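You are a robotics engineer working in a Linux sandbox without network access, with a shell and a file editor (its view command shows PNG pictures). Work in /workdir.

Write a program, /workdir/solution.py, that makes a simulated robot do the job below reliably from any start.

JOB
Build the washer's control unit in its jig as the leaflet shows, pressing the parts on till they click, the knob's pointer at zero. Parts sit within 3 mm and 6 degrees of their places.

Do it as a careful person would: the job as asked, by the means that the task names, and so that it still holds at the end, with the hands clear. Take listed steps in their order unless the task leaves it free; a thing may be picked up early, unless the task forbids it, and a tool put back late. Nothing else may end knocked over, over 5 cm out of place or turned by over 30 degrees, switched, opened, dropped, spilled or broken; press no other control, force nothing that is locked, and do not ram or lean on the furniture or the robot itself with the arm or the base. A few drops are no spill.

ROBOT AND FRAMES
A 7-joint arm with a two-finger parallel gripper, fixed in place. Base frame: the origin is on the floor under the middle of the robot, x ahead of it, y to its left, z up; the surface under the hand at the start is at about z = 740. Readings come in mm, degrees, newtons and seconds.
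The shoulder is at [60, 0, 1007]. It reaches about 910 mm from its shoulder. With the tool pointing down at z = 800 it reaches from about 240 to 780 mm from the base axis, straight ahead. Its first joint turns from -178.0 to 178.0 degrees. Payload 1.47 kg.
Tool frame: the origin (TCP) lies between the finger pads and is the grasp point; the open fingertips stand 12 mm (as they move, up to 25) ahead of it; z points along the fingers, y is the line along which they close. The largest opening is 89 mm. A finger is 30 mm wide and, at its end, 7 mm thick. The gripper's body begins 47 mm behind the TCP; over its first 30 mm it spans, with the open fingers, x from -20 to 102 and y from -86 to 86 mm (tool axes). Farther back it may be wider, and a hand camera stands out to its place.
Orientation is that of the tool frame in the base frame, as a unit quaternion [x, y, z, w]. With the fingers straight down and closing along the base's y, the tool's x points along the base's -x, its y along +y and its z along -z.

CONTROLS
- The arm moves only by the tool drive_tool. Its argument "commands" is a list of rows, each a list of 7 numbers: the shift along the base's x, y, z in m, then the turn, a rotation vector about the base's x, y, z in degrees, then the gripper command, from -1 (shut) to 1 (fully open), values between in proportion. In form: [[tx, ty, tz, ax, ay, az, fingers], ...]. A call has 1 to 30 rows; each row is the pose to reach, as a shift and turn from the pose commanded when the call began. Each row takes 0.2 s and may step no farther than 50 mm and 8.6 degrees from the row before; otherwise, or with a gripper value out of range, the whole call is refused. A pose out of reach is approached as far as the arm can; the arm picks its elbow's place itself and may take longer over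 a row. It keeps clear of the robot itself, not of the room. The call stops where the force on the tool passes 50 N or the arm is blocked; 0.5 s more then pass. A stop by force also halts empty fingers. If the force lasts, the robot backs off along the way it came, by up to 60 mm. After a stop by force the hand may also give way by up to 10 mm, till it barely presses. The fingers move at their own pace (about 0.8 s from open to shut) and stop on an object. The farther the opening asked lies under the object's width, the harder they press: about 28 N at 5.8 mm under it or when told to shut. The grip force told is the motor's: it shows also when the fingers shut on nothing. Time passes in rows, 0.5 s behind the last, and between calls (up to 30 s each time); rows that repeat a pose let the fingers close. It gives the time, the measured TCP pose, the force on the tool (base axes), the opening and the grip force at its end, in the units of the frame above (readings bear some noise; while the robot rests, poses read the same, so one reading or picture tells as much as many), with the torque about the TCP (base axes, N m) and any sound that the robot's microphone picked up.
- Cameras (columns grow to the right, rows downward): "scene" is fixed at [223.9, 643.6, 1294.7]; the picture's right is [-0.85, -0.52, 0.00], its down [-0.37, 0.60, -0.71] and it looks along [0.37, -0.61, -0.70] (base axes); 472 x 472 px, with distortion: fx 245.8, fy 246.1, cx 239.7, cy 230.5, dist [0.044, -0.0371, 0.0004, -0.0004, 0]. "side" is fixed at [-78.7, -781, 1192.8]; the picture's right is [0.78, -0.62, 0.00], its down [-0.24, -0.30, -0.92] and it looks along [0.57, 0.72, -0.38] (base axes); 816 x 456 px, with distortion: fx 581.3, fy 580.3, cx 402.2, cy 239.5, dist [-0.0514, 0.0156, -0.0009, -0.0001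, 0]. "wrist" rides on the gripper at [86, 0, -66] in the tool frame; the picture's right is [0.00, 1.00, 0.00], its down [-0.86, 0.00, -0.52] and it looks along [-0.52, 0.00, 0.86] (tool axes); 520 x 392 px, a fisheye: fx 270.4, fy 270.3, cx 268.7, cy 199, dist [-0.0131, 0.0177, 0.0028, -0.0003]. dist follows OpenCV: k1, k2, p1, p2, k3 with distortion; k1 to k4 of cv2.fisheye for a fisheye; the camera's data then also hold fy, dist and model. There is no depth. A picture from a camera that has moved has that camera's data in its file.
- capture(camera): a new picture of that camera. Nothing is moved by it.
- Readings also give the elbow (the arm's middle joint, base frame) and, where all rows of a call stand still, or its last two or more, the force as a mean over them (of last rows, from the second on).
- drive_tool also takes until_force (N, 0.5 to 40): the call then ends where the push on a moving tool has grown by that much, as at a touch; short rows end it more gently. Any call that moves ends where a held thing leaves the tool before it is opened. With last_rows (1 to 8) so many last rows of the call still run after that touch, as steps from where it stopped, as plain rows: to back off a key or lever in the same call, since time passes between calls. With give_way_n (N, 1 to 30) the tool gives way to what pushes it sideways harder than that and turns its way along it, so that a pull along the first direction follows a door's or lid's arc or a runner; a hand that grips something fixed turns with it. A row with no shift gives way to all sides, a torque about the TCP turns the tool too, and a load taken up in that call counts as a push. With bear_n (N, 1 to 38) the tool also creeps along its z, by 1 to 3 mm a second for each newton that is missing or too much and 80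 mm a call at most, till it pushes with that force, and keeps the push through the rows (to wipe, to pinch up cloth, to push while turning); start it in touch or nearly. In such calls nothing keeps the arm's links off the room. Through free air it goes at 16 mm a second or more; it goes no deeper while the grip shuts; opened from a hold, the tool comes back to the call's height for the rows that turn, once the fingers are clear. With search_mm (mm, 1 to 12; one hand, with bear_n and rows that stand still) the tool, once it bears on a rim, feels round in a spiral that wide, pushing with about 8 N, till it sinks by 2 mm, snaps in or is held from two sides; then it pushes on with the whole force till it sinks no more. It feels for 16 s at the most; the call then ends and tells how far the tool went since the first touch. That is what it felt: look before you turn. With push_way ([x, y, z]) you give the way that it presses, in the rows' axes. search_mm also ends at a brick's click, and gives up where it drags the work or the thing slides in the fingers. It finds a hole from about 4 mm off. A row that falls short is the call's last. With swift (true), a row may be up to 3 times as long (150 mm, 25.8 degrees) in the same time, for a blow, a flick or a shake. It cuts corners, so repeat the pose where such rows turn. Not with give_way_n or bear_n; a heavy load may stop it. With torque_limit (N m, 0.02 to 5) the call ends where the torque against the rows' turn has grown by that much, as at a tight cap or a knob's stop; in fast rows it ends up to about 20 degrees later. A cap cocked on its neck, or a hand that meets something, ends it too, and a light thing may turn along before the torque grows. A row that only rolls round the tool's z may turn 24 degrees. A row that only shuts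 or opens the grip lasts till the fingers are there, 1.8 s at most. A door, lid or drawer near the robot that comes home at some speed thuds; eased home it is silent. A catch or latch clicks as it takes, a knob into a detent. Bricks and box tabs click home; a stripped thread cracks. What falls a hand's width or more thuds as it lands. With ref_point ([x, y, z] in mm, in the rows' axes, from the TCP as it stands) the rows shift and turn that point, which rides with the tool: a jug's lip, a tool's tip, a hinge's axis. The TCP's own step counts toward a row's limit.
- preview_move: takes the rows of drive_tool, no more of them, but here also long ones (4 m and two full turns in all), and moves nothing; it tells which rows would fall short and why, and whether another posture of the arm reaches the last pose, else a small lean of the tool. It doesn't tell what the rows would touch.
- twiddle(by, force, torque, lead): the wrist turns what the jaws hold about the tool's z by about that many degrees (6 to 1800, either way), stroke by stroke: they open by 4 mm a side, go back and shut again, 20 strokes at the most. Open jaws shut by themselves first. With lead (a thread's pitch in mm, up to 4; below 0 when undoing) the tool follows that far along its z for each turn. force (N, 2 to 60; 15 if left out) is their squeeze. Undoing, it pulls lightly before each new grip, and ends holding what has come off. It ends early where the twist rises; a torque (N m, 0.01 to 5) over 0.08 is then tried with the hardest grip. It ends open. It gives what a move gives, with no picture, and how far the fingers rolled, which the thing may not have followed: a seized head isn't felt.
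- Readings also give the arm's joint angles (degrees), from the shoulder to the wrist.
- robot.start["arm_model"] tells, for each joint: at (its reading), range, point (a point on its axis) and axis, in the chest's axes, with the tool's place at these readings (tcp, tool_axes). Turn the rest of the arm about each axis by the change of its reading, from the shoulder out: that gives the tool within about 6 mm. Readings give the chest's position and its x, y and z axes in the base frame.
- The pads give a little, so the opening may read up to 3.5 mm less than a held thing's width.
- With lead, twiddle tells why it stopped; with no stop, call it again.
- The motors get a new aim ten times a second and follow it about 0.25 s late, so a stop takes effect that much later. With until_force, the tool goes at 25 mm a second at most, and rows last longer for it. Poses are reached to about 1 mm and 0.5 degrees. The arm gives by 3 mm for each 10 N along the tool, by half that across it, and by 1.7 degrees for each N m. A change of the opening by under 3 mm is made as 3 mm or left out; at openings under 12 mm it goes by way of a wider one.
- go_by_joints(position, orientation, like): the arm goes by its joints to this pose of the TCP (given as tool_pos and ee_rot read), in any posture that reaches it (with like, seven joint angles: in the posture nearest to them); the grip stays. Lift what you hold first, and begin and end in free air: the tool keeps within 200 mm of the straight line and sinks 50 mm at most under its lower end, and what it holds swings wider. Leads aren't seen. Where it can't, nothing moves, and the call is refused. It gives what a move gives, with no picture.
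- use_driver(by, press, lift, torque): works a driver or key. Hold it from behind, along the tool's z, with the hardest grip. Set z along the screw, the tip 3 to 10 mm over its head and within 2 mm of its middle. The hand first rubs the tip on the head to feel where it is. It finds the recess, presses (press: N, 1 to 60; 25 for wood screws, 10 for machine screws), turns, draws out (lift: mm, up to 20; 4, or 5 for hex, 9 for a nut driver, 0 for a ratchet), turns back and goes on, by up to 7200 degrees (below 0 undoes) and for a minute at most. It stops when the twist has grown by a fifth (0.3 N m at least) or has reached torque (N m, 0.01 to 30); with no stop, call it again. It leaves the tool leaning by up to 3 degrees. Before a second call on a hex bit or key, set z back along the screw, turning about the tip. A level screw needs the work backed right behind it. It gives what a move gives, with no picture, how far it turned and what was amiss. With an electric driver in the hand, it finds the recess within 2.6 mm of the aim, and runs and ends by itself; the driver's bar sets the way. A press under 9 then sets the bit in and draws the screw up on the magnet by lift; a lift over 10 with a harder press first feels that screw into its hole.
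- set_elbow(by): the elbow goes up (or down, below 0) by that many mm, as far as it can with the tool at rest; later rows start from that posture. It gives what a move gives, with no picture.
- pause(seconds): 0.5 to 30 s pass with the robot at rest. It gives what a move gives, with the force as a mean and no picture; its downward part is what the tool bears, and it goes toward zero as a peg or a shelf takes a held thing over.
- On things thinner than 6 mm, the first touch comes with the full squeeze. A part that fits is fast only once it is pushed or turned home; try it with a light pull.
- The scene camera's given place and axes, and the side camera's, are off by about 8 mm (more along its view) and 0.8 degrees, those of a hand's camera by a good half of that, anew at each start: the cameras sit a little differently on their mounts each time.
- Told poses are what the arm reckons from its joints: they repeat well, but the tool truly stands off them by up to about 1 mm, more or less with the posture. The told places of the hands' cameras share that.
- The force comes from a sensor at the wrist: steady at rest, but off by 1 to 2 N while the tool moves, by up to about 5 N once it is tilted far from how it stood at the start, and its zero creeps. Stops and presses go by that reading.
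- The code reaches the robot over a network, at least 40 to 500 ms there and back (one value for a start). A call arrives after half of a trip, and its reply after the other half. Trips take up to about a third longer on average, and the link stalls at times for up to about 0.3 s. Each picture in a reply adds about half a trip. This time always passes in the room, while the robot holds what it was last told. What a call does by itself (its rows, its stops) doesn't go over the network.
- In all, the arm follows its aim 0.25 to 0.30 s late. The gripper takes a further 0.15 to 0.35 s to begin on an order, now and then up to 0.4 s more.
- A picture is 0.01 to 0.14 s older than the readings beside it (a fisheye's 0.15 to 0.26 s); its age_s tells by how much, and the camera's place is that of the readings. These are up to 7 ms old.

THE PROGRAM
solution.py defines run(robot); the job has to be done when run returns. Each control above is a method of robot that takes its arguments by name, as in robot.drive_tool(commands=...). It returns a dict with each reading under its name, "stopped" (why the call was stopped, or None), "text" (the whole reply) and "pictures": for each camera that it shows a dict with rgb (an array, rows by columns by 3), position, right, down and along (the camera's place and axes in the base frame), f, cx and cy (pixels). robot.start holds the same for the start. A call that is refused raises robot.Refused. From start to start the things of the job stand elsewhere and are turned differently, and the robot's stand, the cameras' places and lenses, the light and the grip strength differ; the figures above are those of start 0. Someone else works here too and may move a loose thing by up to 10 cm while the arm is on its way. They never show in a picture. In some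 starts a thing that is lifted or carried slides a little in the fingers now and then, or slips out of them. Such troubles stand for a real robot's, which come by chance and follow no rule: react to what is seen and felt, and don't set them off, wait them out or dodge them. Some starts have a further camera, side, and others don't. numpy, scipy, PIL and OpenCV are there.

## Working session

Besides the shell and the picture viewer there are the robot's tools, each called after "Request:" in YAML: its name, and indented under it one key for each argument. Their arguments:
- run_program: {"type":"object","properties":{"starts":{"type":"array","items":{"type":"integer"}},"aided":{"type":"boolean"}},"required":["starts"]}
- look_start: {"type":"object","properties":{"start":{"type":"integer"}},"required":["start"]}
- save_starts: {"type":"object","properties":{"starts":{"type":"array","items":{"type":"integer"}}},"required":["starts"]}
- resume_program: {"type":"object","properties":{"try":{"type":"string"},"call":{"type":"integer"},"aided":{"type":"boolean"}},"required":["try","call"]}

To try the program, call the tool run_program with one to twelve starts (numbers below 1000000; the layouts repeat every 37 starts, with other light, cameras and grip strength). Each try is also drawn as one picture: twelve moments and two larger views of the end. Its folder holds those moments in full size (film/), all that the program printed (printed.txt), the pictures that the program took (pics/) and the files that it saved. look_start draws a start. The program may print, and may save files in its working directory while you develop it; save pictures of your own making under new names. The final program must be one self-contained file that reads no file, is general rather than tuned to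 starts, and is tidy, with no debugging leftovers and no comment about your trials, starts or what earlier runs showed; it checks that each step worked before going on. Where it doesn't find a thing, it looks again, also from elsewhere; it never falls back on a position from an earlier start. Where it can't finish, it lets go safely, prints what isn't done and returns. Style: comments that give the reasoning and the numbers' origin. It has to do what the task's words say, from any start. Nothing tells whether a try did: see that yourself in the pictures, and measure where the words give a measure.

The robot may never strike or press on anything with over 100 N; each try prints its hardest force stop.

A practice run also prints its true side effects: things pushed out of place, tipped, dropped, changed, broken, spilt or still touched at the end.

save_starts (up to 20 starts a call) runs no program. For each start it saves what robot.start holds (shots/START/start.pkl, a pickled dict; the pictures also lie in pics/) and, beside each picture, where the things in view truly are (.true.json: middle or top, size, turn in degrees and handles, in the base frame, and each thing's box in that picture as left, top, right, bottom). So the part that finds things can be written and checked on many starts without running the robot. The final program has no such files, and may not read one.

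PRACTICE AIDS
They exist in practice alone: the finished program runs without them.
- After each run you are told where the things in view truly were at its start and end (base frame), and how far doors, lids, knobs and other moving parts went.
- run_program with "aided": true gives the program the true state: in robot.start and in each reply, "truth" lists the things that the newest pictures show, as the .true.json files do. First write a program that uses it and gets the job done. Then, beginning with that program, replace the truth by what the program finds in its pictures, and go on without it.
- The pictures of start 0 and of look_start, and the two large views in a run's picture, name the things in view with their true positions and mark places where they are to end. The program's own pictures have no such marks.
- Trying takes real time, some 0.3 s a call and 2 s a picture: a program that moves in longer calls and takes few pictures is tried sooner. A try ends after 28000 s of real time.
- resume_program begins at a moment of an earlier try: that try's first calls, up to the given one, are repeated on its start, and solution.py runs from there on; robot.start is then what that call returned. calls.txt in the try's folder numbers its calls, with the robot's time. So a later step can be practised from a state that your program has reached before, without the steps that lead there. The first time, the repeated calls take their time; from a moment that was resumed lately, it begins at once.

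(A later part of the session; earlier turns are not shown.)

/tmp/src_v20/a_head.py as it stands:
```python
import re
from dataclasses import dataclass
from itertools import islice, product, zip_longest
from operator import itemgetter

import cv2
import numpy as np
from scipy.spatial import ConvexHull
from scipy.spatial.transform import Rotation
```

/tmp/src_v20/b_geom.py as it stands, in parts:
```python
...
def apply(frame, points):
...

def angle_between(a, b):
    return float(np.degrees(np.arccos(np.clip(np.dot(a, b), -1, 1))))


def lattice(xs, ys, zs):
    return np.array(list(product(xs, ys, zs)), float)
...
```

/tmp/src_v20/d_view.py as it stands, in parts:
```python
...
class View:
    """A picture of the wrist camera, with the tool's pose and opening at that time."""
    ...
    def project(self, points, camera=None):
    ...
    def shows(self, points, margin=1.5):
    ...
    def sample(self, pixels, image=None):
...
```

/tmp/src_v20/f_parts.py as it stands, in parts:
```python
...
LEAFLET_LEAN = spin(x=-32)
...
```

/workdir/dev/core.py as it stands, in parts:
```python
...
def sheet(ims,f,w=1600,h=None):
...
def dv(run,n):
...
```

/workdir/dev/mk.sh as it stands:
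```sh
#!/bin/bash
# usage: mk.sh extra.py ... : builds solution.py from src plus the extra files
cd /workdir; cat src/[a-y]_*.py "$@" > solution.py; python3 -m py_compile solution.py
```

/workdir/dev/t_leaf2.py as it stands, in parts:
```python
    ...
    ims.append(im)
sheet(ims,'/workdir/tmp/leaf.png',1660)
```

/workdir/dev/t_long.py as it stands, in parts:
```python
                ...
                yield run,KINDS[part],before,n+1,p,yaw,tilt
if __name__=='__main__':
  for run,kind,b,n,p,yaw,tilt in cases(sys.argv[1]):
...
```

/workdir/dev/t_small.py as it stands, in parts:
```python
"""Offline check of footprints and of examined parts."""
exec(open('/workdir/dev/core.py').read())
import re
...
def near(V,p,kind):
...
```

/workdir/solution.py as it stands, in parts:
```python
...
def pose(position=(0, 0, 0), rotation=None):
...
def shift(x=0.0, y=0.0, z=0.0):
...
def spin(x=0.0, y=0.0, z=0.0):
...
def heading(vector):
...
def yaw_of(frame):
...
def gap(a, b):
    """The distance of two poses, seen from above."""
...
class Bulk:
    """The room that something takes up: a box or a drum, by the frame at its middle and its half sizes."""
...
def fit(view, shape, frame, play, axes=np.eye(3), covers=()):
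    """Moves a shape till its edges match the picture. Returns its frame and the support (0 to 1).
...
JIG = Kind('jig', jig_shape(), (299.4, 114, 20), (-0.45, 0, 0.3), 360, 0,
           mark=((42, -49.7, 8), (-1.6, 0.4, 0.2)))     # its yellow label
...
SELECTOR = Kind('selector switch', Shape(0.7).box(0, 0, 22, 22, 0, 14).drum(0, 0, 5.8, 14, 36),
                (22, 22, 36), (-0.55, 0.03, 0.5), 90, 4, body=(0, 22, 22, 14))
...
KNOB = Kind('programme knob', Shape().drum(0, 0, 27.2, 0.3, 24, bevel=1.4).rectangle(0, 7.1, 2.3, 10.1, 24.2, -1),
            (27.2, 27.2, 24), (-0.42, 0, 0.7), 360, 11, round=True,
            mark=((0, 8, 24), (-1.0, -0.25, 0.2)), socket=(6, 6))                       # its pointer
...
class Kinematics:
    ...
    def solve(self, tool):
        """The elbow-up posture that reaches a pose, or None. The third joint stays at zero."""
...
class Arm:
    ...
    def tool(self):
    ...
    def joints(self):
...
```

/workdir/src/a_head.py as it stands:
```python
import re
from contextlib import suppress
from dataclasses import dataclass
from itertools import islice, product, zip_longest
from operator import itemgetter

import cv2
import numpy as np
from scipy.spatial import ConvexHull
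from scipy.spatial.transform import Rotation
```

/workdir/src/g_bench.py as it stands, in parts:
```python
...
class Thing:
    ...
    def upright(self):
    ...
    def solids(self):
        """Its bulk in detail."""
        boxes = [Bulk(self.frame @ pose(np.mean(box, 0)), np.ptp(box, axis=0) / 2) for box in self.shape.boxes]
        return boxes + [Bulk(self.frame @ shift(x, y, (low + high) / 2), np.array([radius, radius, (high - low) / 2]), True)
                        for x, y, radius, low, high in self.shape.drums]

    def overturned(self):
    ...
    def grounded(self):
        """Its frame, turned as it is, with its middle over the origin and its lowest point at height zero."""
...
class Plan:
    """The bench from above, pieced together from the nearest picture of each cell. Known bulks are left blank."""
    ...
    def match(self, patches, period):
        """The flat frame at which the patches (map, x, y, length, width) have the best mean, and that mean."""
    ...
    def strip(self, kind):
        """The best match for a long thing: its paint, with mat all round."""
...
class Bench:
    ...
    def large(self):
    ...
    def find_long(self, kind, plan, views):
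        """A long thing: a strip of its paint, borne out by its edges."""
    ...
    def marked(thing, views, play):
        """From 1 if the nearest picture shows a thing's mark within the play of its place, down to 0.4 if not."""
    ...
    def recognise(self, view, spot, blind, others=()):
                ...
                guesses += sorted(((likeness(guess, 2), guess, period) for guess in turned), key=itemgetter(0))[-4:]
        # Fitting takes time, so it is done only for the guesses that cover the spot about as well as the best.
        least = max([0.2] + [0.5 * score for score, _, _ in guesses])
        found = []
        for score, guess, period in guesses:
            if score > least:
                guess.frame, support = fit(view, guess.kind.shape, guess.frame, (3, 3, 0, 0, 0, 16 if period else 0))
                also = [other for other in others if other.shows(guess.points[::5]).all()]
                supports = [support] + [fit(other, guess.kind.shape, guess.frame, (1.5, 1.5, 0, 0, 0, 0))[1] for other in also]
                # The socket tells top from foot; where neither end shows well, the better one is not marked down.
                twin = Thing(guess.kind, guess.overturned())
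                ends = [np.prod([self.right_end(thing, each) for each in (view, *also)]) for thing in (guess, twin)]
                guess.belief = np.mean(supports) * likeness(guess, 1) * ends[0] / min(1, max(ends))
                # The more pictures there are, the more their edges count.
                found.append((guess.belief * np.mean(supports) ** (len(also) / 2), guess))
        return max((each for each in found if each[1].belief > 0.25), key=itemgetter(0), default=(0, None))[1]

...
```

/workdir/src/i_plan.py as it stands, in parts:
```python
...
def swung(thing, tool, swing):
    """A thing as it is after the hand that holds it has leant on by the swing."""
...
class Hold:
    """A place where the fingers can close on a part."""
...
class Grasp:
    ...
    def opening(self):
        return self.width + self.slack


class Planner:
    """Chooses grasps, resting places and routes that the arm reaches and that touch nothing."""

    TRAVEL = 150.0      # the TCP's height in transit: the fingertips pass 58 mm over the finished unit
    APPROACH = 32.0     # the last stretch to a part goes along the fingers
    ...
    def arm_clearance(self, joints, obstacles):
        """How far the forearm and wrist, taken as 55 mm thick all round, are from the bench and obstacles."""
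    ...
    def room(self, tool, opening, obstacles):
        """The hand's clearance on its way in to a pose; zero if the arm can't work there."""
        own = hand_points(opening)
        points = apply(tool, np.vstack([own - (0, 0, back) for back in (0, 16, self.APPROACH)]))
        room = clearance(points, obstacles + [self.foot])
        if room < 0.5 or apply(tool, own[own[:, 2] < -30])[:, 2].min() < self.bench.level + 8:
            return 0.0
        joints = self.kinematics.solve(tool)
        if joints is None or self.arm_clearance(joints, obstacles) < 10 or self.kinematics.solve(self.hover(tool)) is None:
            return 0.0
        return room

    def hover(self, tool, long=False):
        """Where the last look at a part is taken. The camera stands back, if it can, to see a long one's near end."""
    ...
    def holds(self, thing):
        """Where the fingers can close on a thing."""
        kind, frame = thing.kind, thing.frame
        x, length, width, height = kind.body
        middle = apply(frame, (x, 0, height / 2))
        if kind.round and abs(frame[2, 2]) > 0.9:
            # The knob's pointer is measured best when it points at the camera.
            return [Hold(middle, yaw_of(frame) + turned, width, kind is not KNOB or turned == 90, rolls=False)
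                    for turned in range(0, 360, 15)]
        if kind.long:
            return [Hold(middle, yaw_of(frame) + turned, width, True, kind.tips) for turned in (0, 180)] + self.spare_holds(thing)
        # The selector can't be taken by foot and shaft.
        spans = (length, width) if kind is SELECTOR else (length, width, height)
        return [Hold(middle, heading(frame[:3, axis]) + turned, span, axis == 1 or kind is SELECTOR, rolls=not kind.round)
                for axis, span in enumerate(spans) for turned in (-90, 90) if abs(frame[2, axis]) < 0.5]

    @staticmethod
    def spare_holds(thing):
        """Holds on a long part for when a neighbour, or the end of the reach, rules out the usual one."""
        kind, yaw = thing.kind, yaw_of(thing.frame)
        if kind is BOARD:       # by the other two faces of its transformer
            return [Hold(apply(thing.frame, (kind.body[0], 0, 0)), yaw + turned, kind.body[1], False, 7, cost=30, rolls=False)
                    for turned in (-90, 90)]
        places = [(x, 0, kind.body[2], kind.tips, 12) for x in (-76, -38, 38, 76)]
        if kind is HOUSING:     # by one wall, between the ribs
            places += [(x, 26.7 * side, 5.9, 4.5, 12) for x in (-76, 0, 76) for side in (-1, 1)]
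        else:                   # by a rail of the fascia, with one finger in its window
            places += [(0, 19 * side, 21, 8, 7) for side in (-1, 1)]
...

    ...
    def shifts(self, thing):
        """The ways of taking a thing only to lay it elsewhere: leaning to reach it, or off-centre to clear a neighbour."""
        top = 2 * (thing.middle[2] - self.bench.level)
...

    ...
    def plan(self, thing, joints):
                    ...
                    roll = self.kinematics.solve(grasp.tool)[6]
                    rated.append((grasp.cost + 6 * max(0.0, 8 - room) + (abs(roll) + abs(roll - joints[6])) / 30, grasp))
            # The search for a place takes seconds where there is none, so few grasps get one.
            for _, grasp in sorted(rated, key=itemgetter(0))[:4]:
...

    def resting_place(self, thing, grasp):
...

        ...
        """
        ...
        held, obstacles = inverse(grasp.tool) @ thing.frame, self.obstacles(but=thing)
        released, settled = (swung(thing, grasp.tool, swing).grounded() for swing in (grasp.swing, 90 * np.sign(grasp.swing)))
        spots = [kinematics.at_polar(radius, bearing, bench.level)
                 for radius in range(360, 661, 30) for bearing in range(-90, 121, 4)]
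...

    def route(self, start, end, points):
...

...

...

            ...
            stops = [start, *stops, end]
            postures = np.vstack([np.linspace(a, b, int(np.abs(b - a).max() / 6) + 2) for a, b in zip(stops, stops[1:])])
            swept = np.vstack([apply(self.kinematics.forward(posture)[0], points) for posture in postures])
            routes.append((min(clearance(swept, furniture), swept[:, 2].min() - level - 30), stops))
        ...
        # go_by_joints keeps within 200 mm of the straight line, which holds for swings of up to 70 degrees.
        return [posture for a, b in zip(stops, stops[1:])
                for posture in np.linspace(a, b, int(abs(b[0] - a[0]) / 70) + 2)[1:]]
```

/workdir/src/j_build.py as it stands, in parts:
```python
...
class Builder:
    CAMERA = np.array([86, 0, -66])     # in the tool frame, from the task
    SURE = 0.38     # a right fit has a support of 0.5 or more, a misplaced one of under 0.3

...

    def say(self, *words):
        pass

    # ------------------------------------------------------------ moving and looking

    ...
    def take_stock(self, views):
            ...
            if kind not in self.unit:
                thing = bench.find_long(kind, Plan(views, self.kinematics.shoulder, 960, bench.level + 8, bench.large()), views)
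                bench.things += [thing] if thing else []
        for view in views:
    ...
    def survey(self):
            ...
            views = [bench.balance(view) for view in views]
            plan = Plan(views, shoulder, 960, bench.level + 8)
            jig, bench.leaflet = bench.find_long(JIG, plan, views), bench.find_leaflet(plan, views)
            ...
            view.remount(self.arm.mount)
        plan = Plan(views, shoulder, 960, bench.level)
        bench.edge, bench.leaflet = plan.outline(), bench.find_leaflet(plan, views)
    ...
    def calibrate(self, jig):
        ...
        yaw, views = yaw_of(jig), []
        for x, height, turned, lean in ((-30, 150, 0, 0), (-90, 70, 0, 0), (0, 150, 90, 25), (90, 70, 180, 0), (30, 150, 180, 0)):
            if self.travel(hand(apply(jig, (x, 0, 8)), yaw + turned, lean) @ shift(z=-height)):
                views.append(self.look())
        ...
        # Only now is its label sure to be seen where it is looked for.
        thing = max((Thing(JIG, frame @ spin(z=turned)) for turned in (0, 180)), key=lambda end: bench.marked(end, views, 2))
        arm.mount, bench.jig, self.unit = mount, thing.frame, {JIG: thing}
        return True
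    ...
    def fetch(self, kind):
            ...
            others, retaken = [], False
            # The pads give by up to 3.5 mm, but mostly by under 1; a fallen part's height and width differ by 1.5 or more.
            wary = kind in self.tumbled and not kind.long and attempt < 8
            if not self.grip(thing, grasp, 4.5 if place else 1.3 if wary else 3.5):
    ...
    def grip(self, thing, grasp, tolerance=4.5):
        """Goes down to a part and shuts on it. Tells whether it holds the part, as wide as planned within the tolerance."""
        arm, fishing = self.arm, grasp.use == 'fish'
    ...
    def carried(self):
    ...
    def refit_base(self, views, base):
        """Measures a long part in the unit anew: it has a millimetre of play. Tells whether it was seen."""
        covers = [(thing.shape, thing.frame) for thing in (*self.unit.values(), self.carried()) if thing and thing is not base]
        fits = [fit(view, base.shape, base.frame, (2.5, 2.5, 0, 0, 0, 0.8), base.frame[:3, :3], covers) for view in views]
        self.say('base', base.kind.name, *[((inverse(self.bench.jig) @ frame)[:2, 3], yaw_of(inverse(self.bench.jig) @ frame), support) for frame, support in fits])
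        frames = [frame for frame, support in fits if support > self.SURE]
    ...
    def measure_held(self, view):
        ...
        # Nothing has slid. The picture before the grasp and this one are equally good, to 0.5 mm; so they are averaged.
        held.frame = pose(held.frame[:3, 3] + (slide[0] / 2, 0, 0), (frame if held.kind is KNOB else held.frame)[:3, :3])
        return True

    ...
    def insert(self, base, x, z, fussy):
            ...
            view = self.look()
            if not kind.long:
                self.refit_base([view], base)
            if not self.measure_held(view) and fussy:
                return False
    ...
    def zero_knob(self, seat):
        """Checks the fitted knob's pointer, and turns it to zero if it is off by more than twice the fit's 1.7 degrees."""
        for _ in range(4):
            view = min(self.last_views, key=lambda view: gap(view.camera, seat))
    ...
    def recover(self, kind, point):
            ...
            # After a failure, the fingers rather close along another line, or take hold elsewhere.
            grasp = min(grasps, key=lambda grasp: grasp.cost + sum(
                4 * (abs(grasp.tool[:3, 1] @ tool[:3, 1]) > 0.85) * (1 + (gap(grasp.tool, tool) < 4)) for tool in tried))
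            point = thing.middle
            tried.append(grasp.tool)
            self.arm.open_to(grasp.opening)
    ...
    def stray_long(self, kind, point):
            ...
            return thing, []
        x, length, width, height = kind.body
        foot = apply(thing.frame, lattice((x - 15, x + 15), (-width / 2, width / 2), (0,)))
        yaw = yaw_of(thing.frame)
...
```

```bash
cd /workdir; cat dev/core.py | head -70; ls runs | tail -50 | tr '\n' ' '; ls shots | tr '\n' ' '; cat dev/story.sh; cat dev/ev.py; du -sh runs; df -h /workdir | tail -1
```

```text
import glob,pickle,sys,os,json,time
for _f in sorted(glob.glob('/workdir/src/[a-y]_*.py')): exec(compile(open(_f).read(),_f,'exec'))
np.set_printoptions(precision=2,suppress=True,linewidth=170)
def loadview(f,mount=np.eye(4)):
    d=pickle.load(open(f,'rb'))
    return View(d['pic'],pose(d['tool_pos'],Rotation.from_quat(d['ee_rot']).as_matrix()),d['w'],mount)
def draw(v,es,frames,k=4,pad=15,full=False):
    px=np.vstack([e.pixels for e in es if len(e.pixels)])
    lo=np.maximum(px.min(0).astype(int)-pad,0); hi=np.minimum(px.max(0).astype(int)+pad,v.rgb.shape[1::-1])
    if full: lo=np.zeros(2,int); hi=np.array(v.rgb.shape[1::-1])
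    im=(255*(v.rgb[lo[1]:hi[1],lo[0]:hi[0],::-1]/255.)**.65).astype(np.uint8)
    im=cv2.resize(im,None,fx=k,fy=k,interpolation=cv2.INTER_CUBIC)
    for e,f in zip(es,frames):
        if not len(e.points): continue
        for p,s in zip(v.project(apply(f,e.points)),e.support(f)):
            q=((p-lo+.5)*k-.5).round().astype(int); cv2.circle(im,tuple(q.tolist()),1,(0,int(255*s),int(255*(1-s))),-1)
    return im
def sheet(ims,f,w=1600,h=None):
    if h: ims=[cv2.resize(i,(max(1,int(i.shape[1]*h/i.shape[0])),h),interpolation=cv2.INTER_AREA) for i in ims]
    rows=[[]]
    for i in ims:
        if rows[-1] and sum(j.shape[1] for j in rows[-1])+i.shape[1]>w: rows.append([])
        rows[-1].append(i)
    W=max(sum(j.shape[1] for j in r) for r in rows); out=[]
    for r in rows:
        H=max(j.shape[0] for j in r); a=np.zeros((H,W,3),np.uint8); x=0
        for j in r: a[:j.shape[0],x:x+j.shape[1]]=j; x+=j.shape[1]
        out.append(a)
    cv2.imwrite(f,np.vstack(out))
def survey(s,mount=np.eye(4)):
    f=sorted(glob.glob(f'/workdir/runs/*_start{s}/survey.pkl'))[0]
    return [View(d['pic'],pose(d['tool_pos'],Rotation.from_quat(d['ee_rot']).as_matrix()),d['w'],mount) for d in pickle.load(open(f,'rb'))]
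def truth(s):
    T=[]
    for f in sorted(glob.glob(f'/workdir/shots/{s}/pics/*.true.json')):
        for t in json.load(open(f))['things']:
            if not any(u['name']==t['name'] and u['centre']==t['centre'] for u in T): T.append(t)
    return T
KINDS={k.name:k for k in SMALL_KINDS+(HOUSING,BOARD,FASCIA,JIG)}
def dv(run,n):
    d=pickle.load(open(f'/workdir/runs/{run}/v{n:03d}.pkl','rb')); v=View(d['pic'],d['tool'],d['w'],d['mount']); v.d=d
    v.unit=[Thing(KINDS[a],b) for a,b in d['unit']]; v.things=[Thing(KINDS[a],b) for a,b in d['things']]
    v.held=d['held'] and Thing(KINDS[d['held'][0]],d['tool']@d['held'][1])
    v.bench=Bench(d['level']); v.bench.mat=d['mat']; v.bench.edge=np.array([[1,0,-3e3]])
    if d['mat'] is not None: v.bench.balance(v)
    for i in d.get('done',[]):
        k,o,x,z=STEPS[i]
        if not k.long:
            t=[t for t in v.unit if t.kind is o][0]; t.shape=t.shape.joined(k.shape,x,z)
    v.bench.jig=v.unit[0].frame if v.unit else None; v.bench.leaflet=d.get('leaflet'); v.bench.things=v.things
    if d.get('edge') is not None: v.bench.edge=d['edge'] if d['edge'].ndim==2 else ConvexHull(d['edge'][:,0]).equations
    v.covers=lambda but:[(t.shape,t.frame) for t in v.unit+[v.held] if t and t is not but]
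    return v
def plain(v,k=1):
    return cv2.resize((255*(v.rgb[...,::-1]/255.)**.7).astype(np.uint8),None,fx=k,fy=k,interpolation=cv2.INTER_CUBIC)
def crop(v,p,r=35,k=6):
    c=v.project(np.array(p,float)).round().astype(int); im=cv2.copyMakeBorder(plain(v),r,r,r,r,0)
    return cv2.resize(im[c[1]:c[1]+2*r,c[0]:c[0]+2*r],None,fx=k,fy=k,interpolation=cv2.INTER_CUBIC)
017_start3 017_start6 017_start7 018_start0 018_start10 018_start11 018_start12 018_start13 018_start3 018_start6 018_start7 019_start14 019_start15 019_start16 019_start17 019_start18 019_start19 019_start20 019_start21 020_start14 020_start16 020_start20 020_start22 020_start23 020_start24 020_start25 020_start26 021_start1 021_start2 021_start22 021_start23 021_start24 021_start25 021_start26 021_start4 022_start39 022_start42 022_start45 022_start46 022_start52 022_start54 022_start55 022_start56 022_start58 022_start61 022_start62 022_start63 023_start10 023_start24 023_start52 0 1 10 11 12 13 14 15 16 17 18 19 2 20 21 22 23 24 25 26 3 4 5 6 7 8 9 #!/bin/bash
# usage: story.sh RUN [from-pattern] : the drop story of a run
grep -E "=====|LET FALL|TRUTH|footprint|stray|NOTE|!!|descent|DROPPED|pointer|touched|search|SLID" /workdir/runs/$1/log.txt | awk '/=====/{h=$0; next} {if(h){print h; h=""} print}' | sed -E 's/ +/ /g; s/^ ?[0-9.]+ c[0-9]+ //' | cut -c1-${2:-130}
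"""Prints the unusual lines of logs."""
import sys,re,glob
import numpy as np
for run in sorted(sum((glob.glob(f'/workdir/runs/{a}') for a in sys.argv[1:]),[])):
    L=open(run+'/log.txt').read().splitlines(); print('##',run.split('/')[-1],L[-1][:60]); part=''; last=None; n=0
    for l in L:
        show=False
        if '=====' in l: part=l.split('===== ')[1]; continue
        if any(k in l for k in ('!!','DROP','looked round','descent','search','SLID','NOTE')): show=True
        if 'truth in tool' in l:
            v=np.array(re.search(r'\[(.*?)\]',l).group(1).split(),float); show=np.abs(v).max()>1.6
        if ' seen ' in l and 'None' in l.split('>')[0]: show=True
        if ' refitted ' in l and float(re.search(r'b=([\d.]+)',l).group(1))<.5: show=True
        if ' base ' in l and float(l.split()[-1])<.45: show=True
        if ' touch ' in l:
            v=np.array(re.search(r'\[(.*?)\]',l).group(1).split(),float); show=v[2]>(11 if 'knob' in part else 7 if 'housing' in part else 3.6)
        if ' stock ' in l and int(l.split()[4])!=18 and not part: print('   stock',l.split()[4])
        if show:
            n+=1
            if n<14: print('  ',part[:9],'|',re.sub(r'\s+',' ',l)[:150])
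7.6G	runs
/dev/vda        252G  9.1G   73G  12% /
```

```bash
cd /workdir; grep -n '.\{121,\}' src/*.py | grep -v 'self.say\|builder.say' | cut -c1-60; python3 -c "import pyflakes; print(pyflakes.__version__)"; python3 -c "import pycodestyle"; python3 --version
```

```text
src/g_bench.py:59:        return boxes + [Bulk(self.frame @ 
src/g_bench.py:301:                supports = [support] + [f
src/i_plan.py:87:        if joints is None or self.arm_clear
src/i_plan.py:112:            return [Hold(middle, yaw_of(fr
src/i_plan.py:115:        return [Hold(middle, heading(frame
src/i_plan.py:123:            return [Hold(apply(thing.frame
src/i_plan.py:142:        """The ways of taking a thing only
src/i_plan.py:220:                    rated.append((grasp.co
src/i_plan.py:235:        released, settled = (swung(thing, 
src/i_plan.py:266:            postures = np.vstack([np.linsp
src/j_build.py:78:                thing = bench.find_long(ki
src/j_build.py:107:        for x, height, turned, lean in ((
src/j_build.py:124:        thing = max((Thing(JIG, frame @ s
src/j_build.py:235:            # The pads give by up to 3.5 
src/j_build.py:245:        """Goes down to a part and shuts 
src/j_build.py:312:        covers = [(thing.shape, thing.fra
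src/j_build.py:313:        fits = [fit(view, base.shape, bas
src/j_build.py:349:        held.frame = pose(held.frame[:3, 
src/j_build.py:426:        """Checks the fitted knob's point
src/j_build.py:462:                4 * (abs(grasp.tool[:3, 1
Python 3.13.15Traceback (most recent call last):
  File "<string>", line 1, in <module>
    import pyflakes; print(pyflakes.__version__)
    ^^^^^^^^^^^^^^^
ModuleNotFoundError: No module named 'pyflakes'
Traceback (most recent call last):
  File "<string>", line 1, in <module>
    import pycodestyle
ModuleNotFoundError: No module named 'pycodestyle'
```

```bash
cd /workdir; cat > dev/t_leaf.py <<'E'
"""Rectified leaflet of every layout that has survey views."""
exec(open('/workdir/dev/core.py').read())
done={}
for run in sorted(os.listdir('/workdir/runs'),reverse=True):
    if not os.path.exists(f'/workdir/runs/{run}/v020.pkl'): continue
    s=int(run.split('start')[1])%37
    if s in done: continue
    try: ref=dv(run,20)
    except Exception as e: continue
    if ref.bench.leaflet is None: continue
    F=ref.bench.leaflet@LEAFLET_LEAN
    xs,zs=np.meshgrid(np.linspace(-210,210,315),np.linspace(315,0,236))
    P=apply(F,np.dstack([xs,0*xs,zs]))
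    # the side / scene pictures of the start see all of it; the wrist ones see it sharper
    best=np.zeros(xs.shape+(3,),np.uint8); near=np.full(xs.shape,1e9)
    for n in range(11):
        d=pickle.load(open(f'/workdir/runs/{run}/v{n:03d}.pkl','rb')); v=View(d['pic'],d['tool'],d['w'],ref.d['mount'])
        ok=v.shows(P.reshape(-1,3)).reshape(xs.shape); dist=np.linalg.norm(P-v.eye,axis=-1)
        b=ok&(dist<near); best[b]=v.sample(v.project(P),v.rgb)[b]; near[b]=dist[b]
    im=best[...,::-1].copy(); cv2.putText(im,str(s),(3,20),0,.7,(0,0,255),2); done[s]=im
print(sorted(done))
sheet([done[k] for k in sorted(done)],'/workdir/tmp/leaf.png',1900)
E
timeout 300 python3 dev/t_leaf.py
```

```text
[0, 1, 2, 3, 4, 5, 6, 7, 8, 9, 10, 11, 12, 13, 14, 15, 16, 17, 18, 19, 20, 21, 22, 23, 24, 25, 26]
```

View /workdir/tmp/leaf.png

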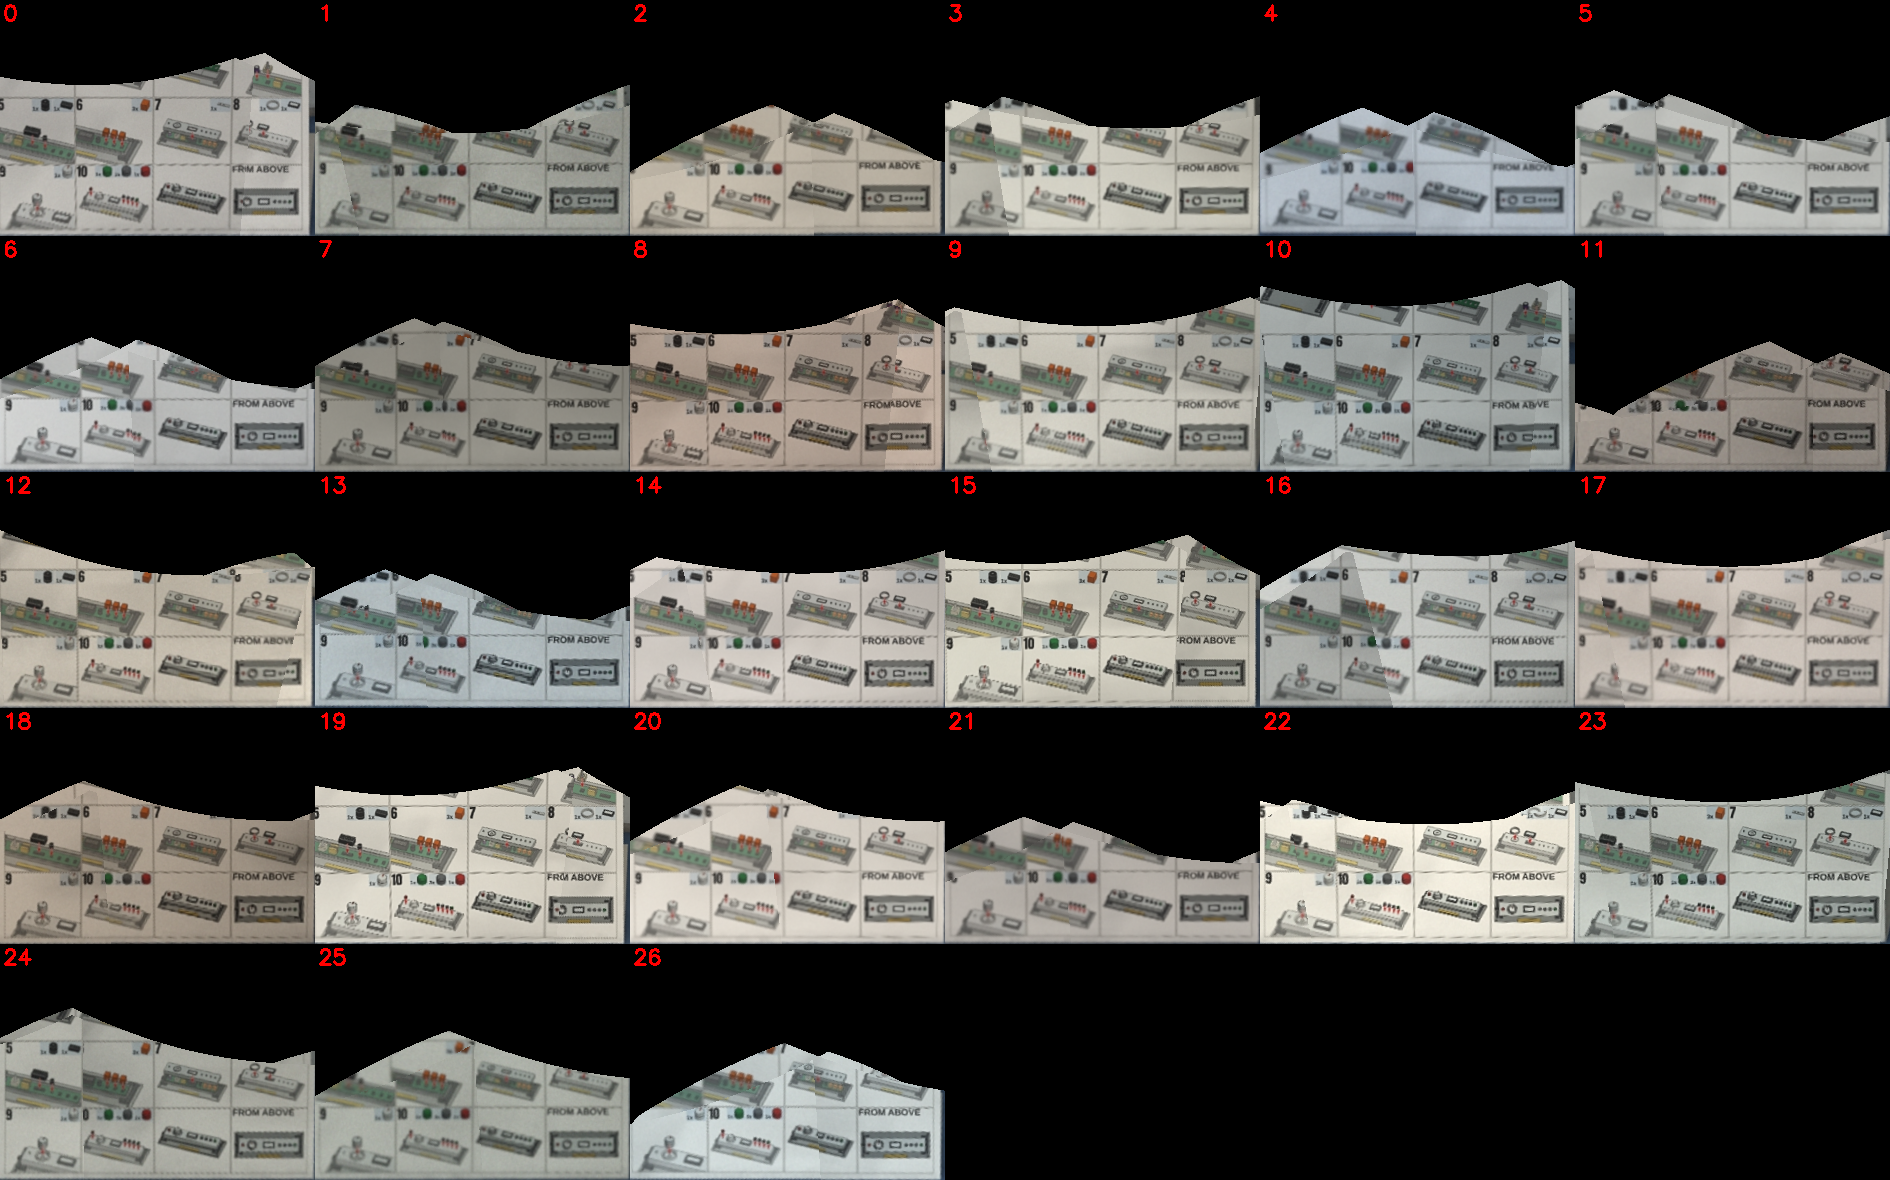

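```bash
cd /workdir; cp -r src /tmp/src_v21; cat > /tmp/edit1.py <<'E'
import re
def sub(f, a, b):
    p='/workdir/src/'+f; s=open(p).read()
    assert s.count(a)==1,(f,a,s.count(a))
    open(p,'w').write(s.replace(a,b))

sub('a_head.py','import re\n','''"""Builds the washer's control unit in its jig, by sight and touch.

The wrist camera alone is used: it comes nearest, and its mounting error can be
measured on the jig. The arm first surveys the bench. Then, for each step of the
leaflet, it

  1. looks at the part from close by and takes it, first standing it up or
     bringing it nearer if need be;
  2. holds it over its seat and measures both in one picture;
  3. lowers it till it touches, and presses while giving way sideways, till the
     catch is heard;
  4. lets go and checks that the part has stayed home.

A part that has been moved, or has slipped from the fingers, is looked for and
taken again.
"""

import re
''')

sub('g_bench.py','''        return boxes + [Bulk(self.frame @ shift(x, y, (low + high) / 2), np.array([radius, radius, (high - low) / 2]), True)
                        for x, y, radius, low, high in self.shape.drums]
''','''        drums = [Bulk(self.frame @ shift(x, y, (low + high) / 2), np.array([radius, radius, (high - low) / 2]), True)
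                 for x, y, radius, low, high in self.shape.drums]
        return boxes + drums
''')
sub('g_bench.py','''                supports = [support] + [fit(other, guess.kind.shape, guess.frame, (1.5, 1.5, 0, 0, 0, 0))[1] for other in also]
''','''                supports = [support] + [fit(other, guess.kind.shape, guess.frame, (1.5, 1.5, 0, 0, 0, 0))[1]
                                        for other in also]
''')
sub('i_plan.py','''        if joints is None or self.arm_clearance(joints, obstacles) < 10 or self.kinematics.solve(self.hover(tool)) is None:
            return 0.0
        return room
''','''        if joints is None or self.kinematics.solve(self.hover(tool)) is None:
            return 0.0
        return room if self.arm_clearance(joints, obstacles) >= 10 else 0.0
''')
sub('i_plan.py','''            return [Hold(middle, yaw_of(frame) + turned, width, True, kind.tips) for turned in (0, 180)] + self.spare_holds(thing)
''','''            usual = [Hold(middle, yaw_of(frame) + turned, width, True, kind.tips) for turned in (0, 180)]
            return usual + self.spare_holds(thing)
''')
sub('i_plan.py','''        return [Hold(middle, heading(frame[:3, axis]) + turned, span, axis == 1 or kind is SELECTOR, rolls=not kind.round)
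''','''        return [Hold(middle, heading(frame[:3, axis]) + turned, span, axis == 1 or kind is SELECTOR,
                     rolls=not kind.round)
''')
sub('i_plan.py','''            return [Hold(apply(thing.frame, (kind.body[0], 0, 0)), yaw + turned, kind.body[1], False, 7, cost=30, rolls=False)
                    for turned in (-90, 90)]
        places = [(x, 0, kind.body[2], kind.tips, 12) for x in (-76, -38, 38, 76)]
''','''            point = apply(thing.frame, (kind.body[0], 0, 0))
            return [Hold(point, yaw + turned, kind.body[1], False, 7, cost=60, rolls=False) for turned in (-90, 90)]
        # Each place is x, y, span, tips and slack. The farther from the middle, the more the weight twists the pads.
        places = [(x, 0, kind.body[2], kind.tips, 12) for x in (-76, -38, 38, 76)]
''')
sub('i_plan.py','''"""The ways of taking a thing only to lay it elsewhere: leaning to reach it, or off-centre to clear a neighbour."""''',
'''"""The ways of taking a thing only to lay it elsewhere: leaning to reach it, or off-centre to clear another."""''')
sub('i_plan.py','''                    rated.append((grasp.cost + 6 * max(0.0, 8 - room) + (abs(roll) + abs(roll - joints[6])) / 30, grasp))
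''','''                    # Room beyond 8 mm is of no use; of equal grasps, the one that turns the wrist least wins.
                    turning = abs(roll) + abs(roll - joints[6])
                    rated.append((grasp.cost + 6 * max(0.0, 8 - room) + turning / 30, grasp))
''')
sub('i_plan.py','''        released, settled = (swung(thing, grasp.tool, swing).grounded() for swing in (grasp.swing, 90 * np.sign(grasp.swing)))
''','''        released = swung(thing, grasp.tool, grasp.swing).grounded()
        settled = swung(thing, grasp.tool, 90 * np.sign(grasp.swing)).grounded()
''')
sub('i_plan.py','''            postures = np.vstack([np.linspace(a, b, int(np.abs(b - a).max() / 6) + 2) for a, b in zip(stops, stops[1:])])
''','''            postures = np.vstack([np.linspace(a, b, int(np.abs(b - a).max() / 6) + 2) for a, b in pairwise(stops)])
''')
sub('i_plan.py','''        return [posture for a, b in zip(stops, stops[1:])
''','''        return [posture for a, b in pairwise(stops)
''')
sub('a_head.py','import islice, product','import islice, pairwise, product')
sub('j_build.py','''                thing = bench.find_long(kind, Plan(views, self.kinematics.shoulder, 960, bench.level + 8, bench.large()), views)
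''','''                plan = Plan(views, self.kinematics.shoulder, self.RANGE, bench.level + 8, bench.large())
                thing = bench.find_long(kind, plan, views)
''')
sub('j_build.py','Plan(views, shoulder, 960, bench.level + 8)','Plan(views, shoulder, self.RANGE, bench.level + 8)')
sub('j_build.py','Plan(views, shoulder, 960, bench.level)','Plan(views, shoulder, self.RANGE, bench.level)')
sub('j_build.py','''    SURE = 0.38     # a right fit''','''    RANGE = 960     # how far round the shoulder the bench is mapped: the arm's 910 mm, and half a small part's spot
    SURE = 0.38     # a right fit''')
sub('j_build.py','''        for x, height, turned, lean in ((-30, 150, 0, 0), (-90, 70, 0, 0), (0, 150, 90, 25), (90, 70, 180, 0), (30, 150, 180, 0)):
''','''        # Opposite sides tell the mount's shift from the jig's, two heights tell its turn, and the lean its height.
        stances = (-30, 150, 0, 0), (-90, 70, 0, 0), (0, 150, 90, 25), (90, 70, 180, 0), (30, 150, 180, 0)
        for x, height, turned, lean in stances:
''')
sub('j_build.py','''        thing = max((Thing(JIG, frame @ spin(z=turned)) for turned in (0, 180)), key=lambda end: bench.marked(end, views, 2))
''','''        ends = [Thing(JIG, frame @ spin(z=turned)) for turned in (0, 180)]
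        thing = max(ends, key=lambda end: bench.marked(end, views, 2))
''')
sub('j_build.py','''            # The pads give by up to 3.5 mm, but mostly by under 1; a fallen part's height and width differ by 1.5 or more.
''','''            # The pads give by up to 3.5 mm, but mostly by under 1. A part's height and width differ
            # by 1.5 mm or more, so the opening tells whether one that has fallen really stands upright.
''')
sub('j_build.py','''"""Goes down to a part and shuts on it. Tells whether it holds the part, as wide as planned within the tolerance."""''',
'''"""Goes down to a part and shuts on it. Tells whether it holds it, as wide as planned within the tolerance."""''')
sub('j_build.py','''        covers = [(thing.shape, thing.frame) for thing in (*self.unit.values(), self.carried()) if thing and thing is not base]
        fits = [fit(view, base.shape, base.frame, (2.5, 2.5, 0, 0, 0, 0.8), base.frame[:3, :3], covers) for view in views]
''','''        things = (*self.unit.values(), self.carried())
        covers = [(thing.shape, thing.frame) for thing in things if thing and thing is not base]
        play = (2.5, 2.5, 0, 0, 0, 0.8)
        fits = [fit(view, base.shape, base.frame, play, base.frame[:3, :3], covers) for view in views]
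''')
sub('j_build.py','''        held.frame = pose(held.frame[:3, 3] + (slide[0] / 2, 0, 0), (frame if held.kind is KNOB else held.frame)[:3, :3])
''','''        rotation = (frame if held.kind is KNOB else held.frame)[:3, :3]     # the pads don't square the knob's pointer
        held.frame = pose(held.frame[:3, 3] + (slide[0] / 2, 0, 0), rotation)
''')
sub('j_build.py','''        """Checks the fitted knob's pointer, and turns it to zero if it is off by more than twice the fit's 1.7 degrees."""
''','''        """Checks the knob's pointer, and turns it to zero if it is off by over twice the fit's error of 1.7 degrees."""
''')
sub('j_build.py','''            grasp = min(grasps, key=lambda grasp: grasp.cost + sum(
                4 * (abs(grasp.tool[:3, 1] @ tool[:3, 1]) > 0.85) * (1 + (gap(grasp.tool, tool) < 4)) for tool in tried))
''','''            grasp = min(grasps, key=lambda grasp: grasp.cost + 4 * sum(map(grasp.likeness, tried)))
''')
sub('j_build.py','tried.append(grasp.tool)','tried.append(grasp)')
sub('i_plan.py','''        return self.width + self.slack

''','''        return self.width + self.slack

    def likeness(self, other):
        """1 if both close along one line, within about 30 degrees; 2 if at the same place, too; else 0."""
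        return (abs(self.tool[:3, 1] @ other.tool[:3, 1]) > 0.85) * (1 + (gap(self.tool, other.tool) < 4))

''')
E
python3 /tmp/edit1.py
cat > dev/tidy.py <<'E'
"""Builds the final solution.py: src without its logging."""
import glob,re,ast,builtins,symtable
text='\n\n\n'.join(open(f).read().strip('\n') for f in sorted(glob.glob('/workdir/src/[a-y]_*.py')))+'\n'
text=text.replace('''    def say(self, *words):
        pass

''','')
text=re.sub(r"        if not kind.long:\n            self.say\('inspected'.*\n",'',text)
text=''.join(l for l in text.splitlines(True) if not re.match(r"\s*(self\.say\(|builder\.say\(|state = lambda name|state\(')",l))
assert 'say' not in re.findall(r'\w+',text)
tree=ast.parse(text)
open('/workdir/solution.py','w').write(text)
for i,l in enumerate(text.splitlines(),1):
    if len(l)>120 or l!=l.rstrip(): print('line',i,len(l),l[:70])
# unused names, attributes and locals
words=re.findall(r'\w+',text)
for node in ast.walk(tree):
    names=[node.name] if isinstance(node,(ast.FunctionDef,ast.ClassDef)) else [a.asname or a.name for a in node.names] if isinstance(node,(ast.Import,ast.ImportFrom)) else []
    for n in names:
        if words.count(n)<2 and not n.startswith('__'): print('unused',n)
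    if isinstance(node,ast.FunctionDef):
        st={n.id for n in ast.walk(node) if isinstance(n,ast.Name) and isinstance(n.ctx,ast.Store)}|{a.arg for a in node.args.args}
        ld={n.id for n in ast.walk(node) if isinstance(n,ast.Name) and isinstance(n.ctx,ast.Load)}
        if st-ld-{'_','self'}: print('unused local',node.name,st-ld-{'_','self'})
st={n.attr for n in ast.walk(tree) if isinstance(n,ast.Attribute) and isinstance(n.ctx,ast.Store)}
ld={n.attr for n in ast.walk(tree) if isinstance(n,ast.Attribute) and isinstance(n.ctx,ast.Load)}
print('unused attributes',st-ld)
top=symtable.symtable(text,'s','exec'); known={s.get_name() for s in top.get_symbols() if s.is_assigned() or s.is_imported() or s.is_namespace()}|set(dir(builtins))
def walk(t):
    for s in t.get_symbols():
        if s.is_global() and s.get_name() not in known: print('undefined',s.get_name())
    for c in t.get_children(): walk(c)
walk(top)
exec(compile(text,'solution.py','exec'),{'__name__':'x'}) if False else None
print(len(text.splitlines()),'lines')
E
python3 dev/tidy.py; python3 -c "import solution"
```

```text
unused angle_between
unused run
unused local stray_long {'length'}
unused attributes set()
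2068 lines
```

```bash
cd /workdir; grep -l angle_between dev/*.py; python3 - <<'E'
def sub(f, a, b):
    p='/workdir/src/'+f; s=open(p).read()
    assert s.count(a)==1,(f,a,s.count(a))
    open(p,'w').write(s.replace(a,b))
sub('b_geom.py','''def angle_between(a, b):
    return float(np.degrees(np.arccos(np.clip(np.dot(a, b), -1, 1))))


''','')
sub('j_build.py','''        x, length, width, height = kind.body
        foot''','''        x, _, width, height = kind.body
        foot''')
E
cat >> dev/core.py <<'E'
def angle_between(a, b): return float(np.degrees(np.arccos(np.clip(np.dot(a, b), -1, 1))))
E
python3 dev/tidy.py; timeout 500 python3 dev/t_planall.py real 022_start39 022_start52 2>&1 | tail -8; dev/mk.sh dev/debug.py; tail -5 solution.py; rm -rf runs/01[0-3]_*/pics
```

```text
dev/t_long.py
dev/t_small.py
unused run
unused attributes set()
2064 lines
022_start39 circuit :shift/seat 0.2s; selector:flip-65/seat 0.1s; fascia:shift/seat 1.9s; programm:flip-90/flip90/seat 0.9s; green ca:shift/seat 0.5s
022_start52 selector:flip90/seat 0.1s
try:
    import resource as _res
    _res.setrlimit(_res.RLIMIT_CPU, (520, 530))
except Exception as _e:
    print('no rlimit', _e, file=_LOG)
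```

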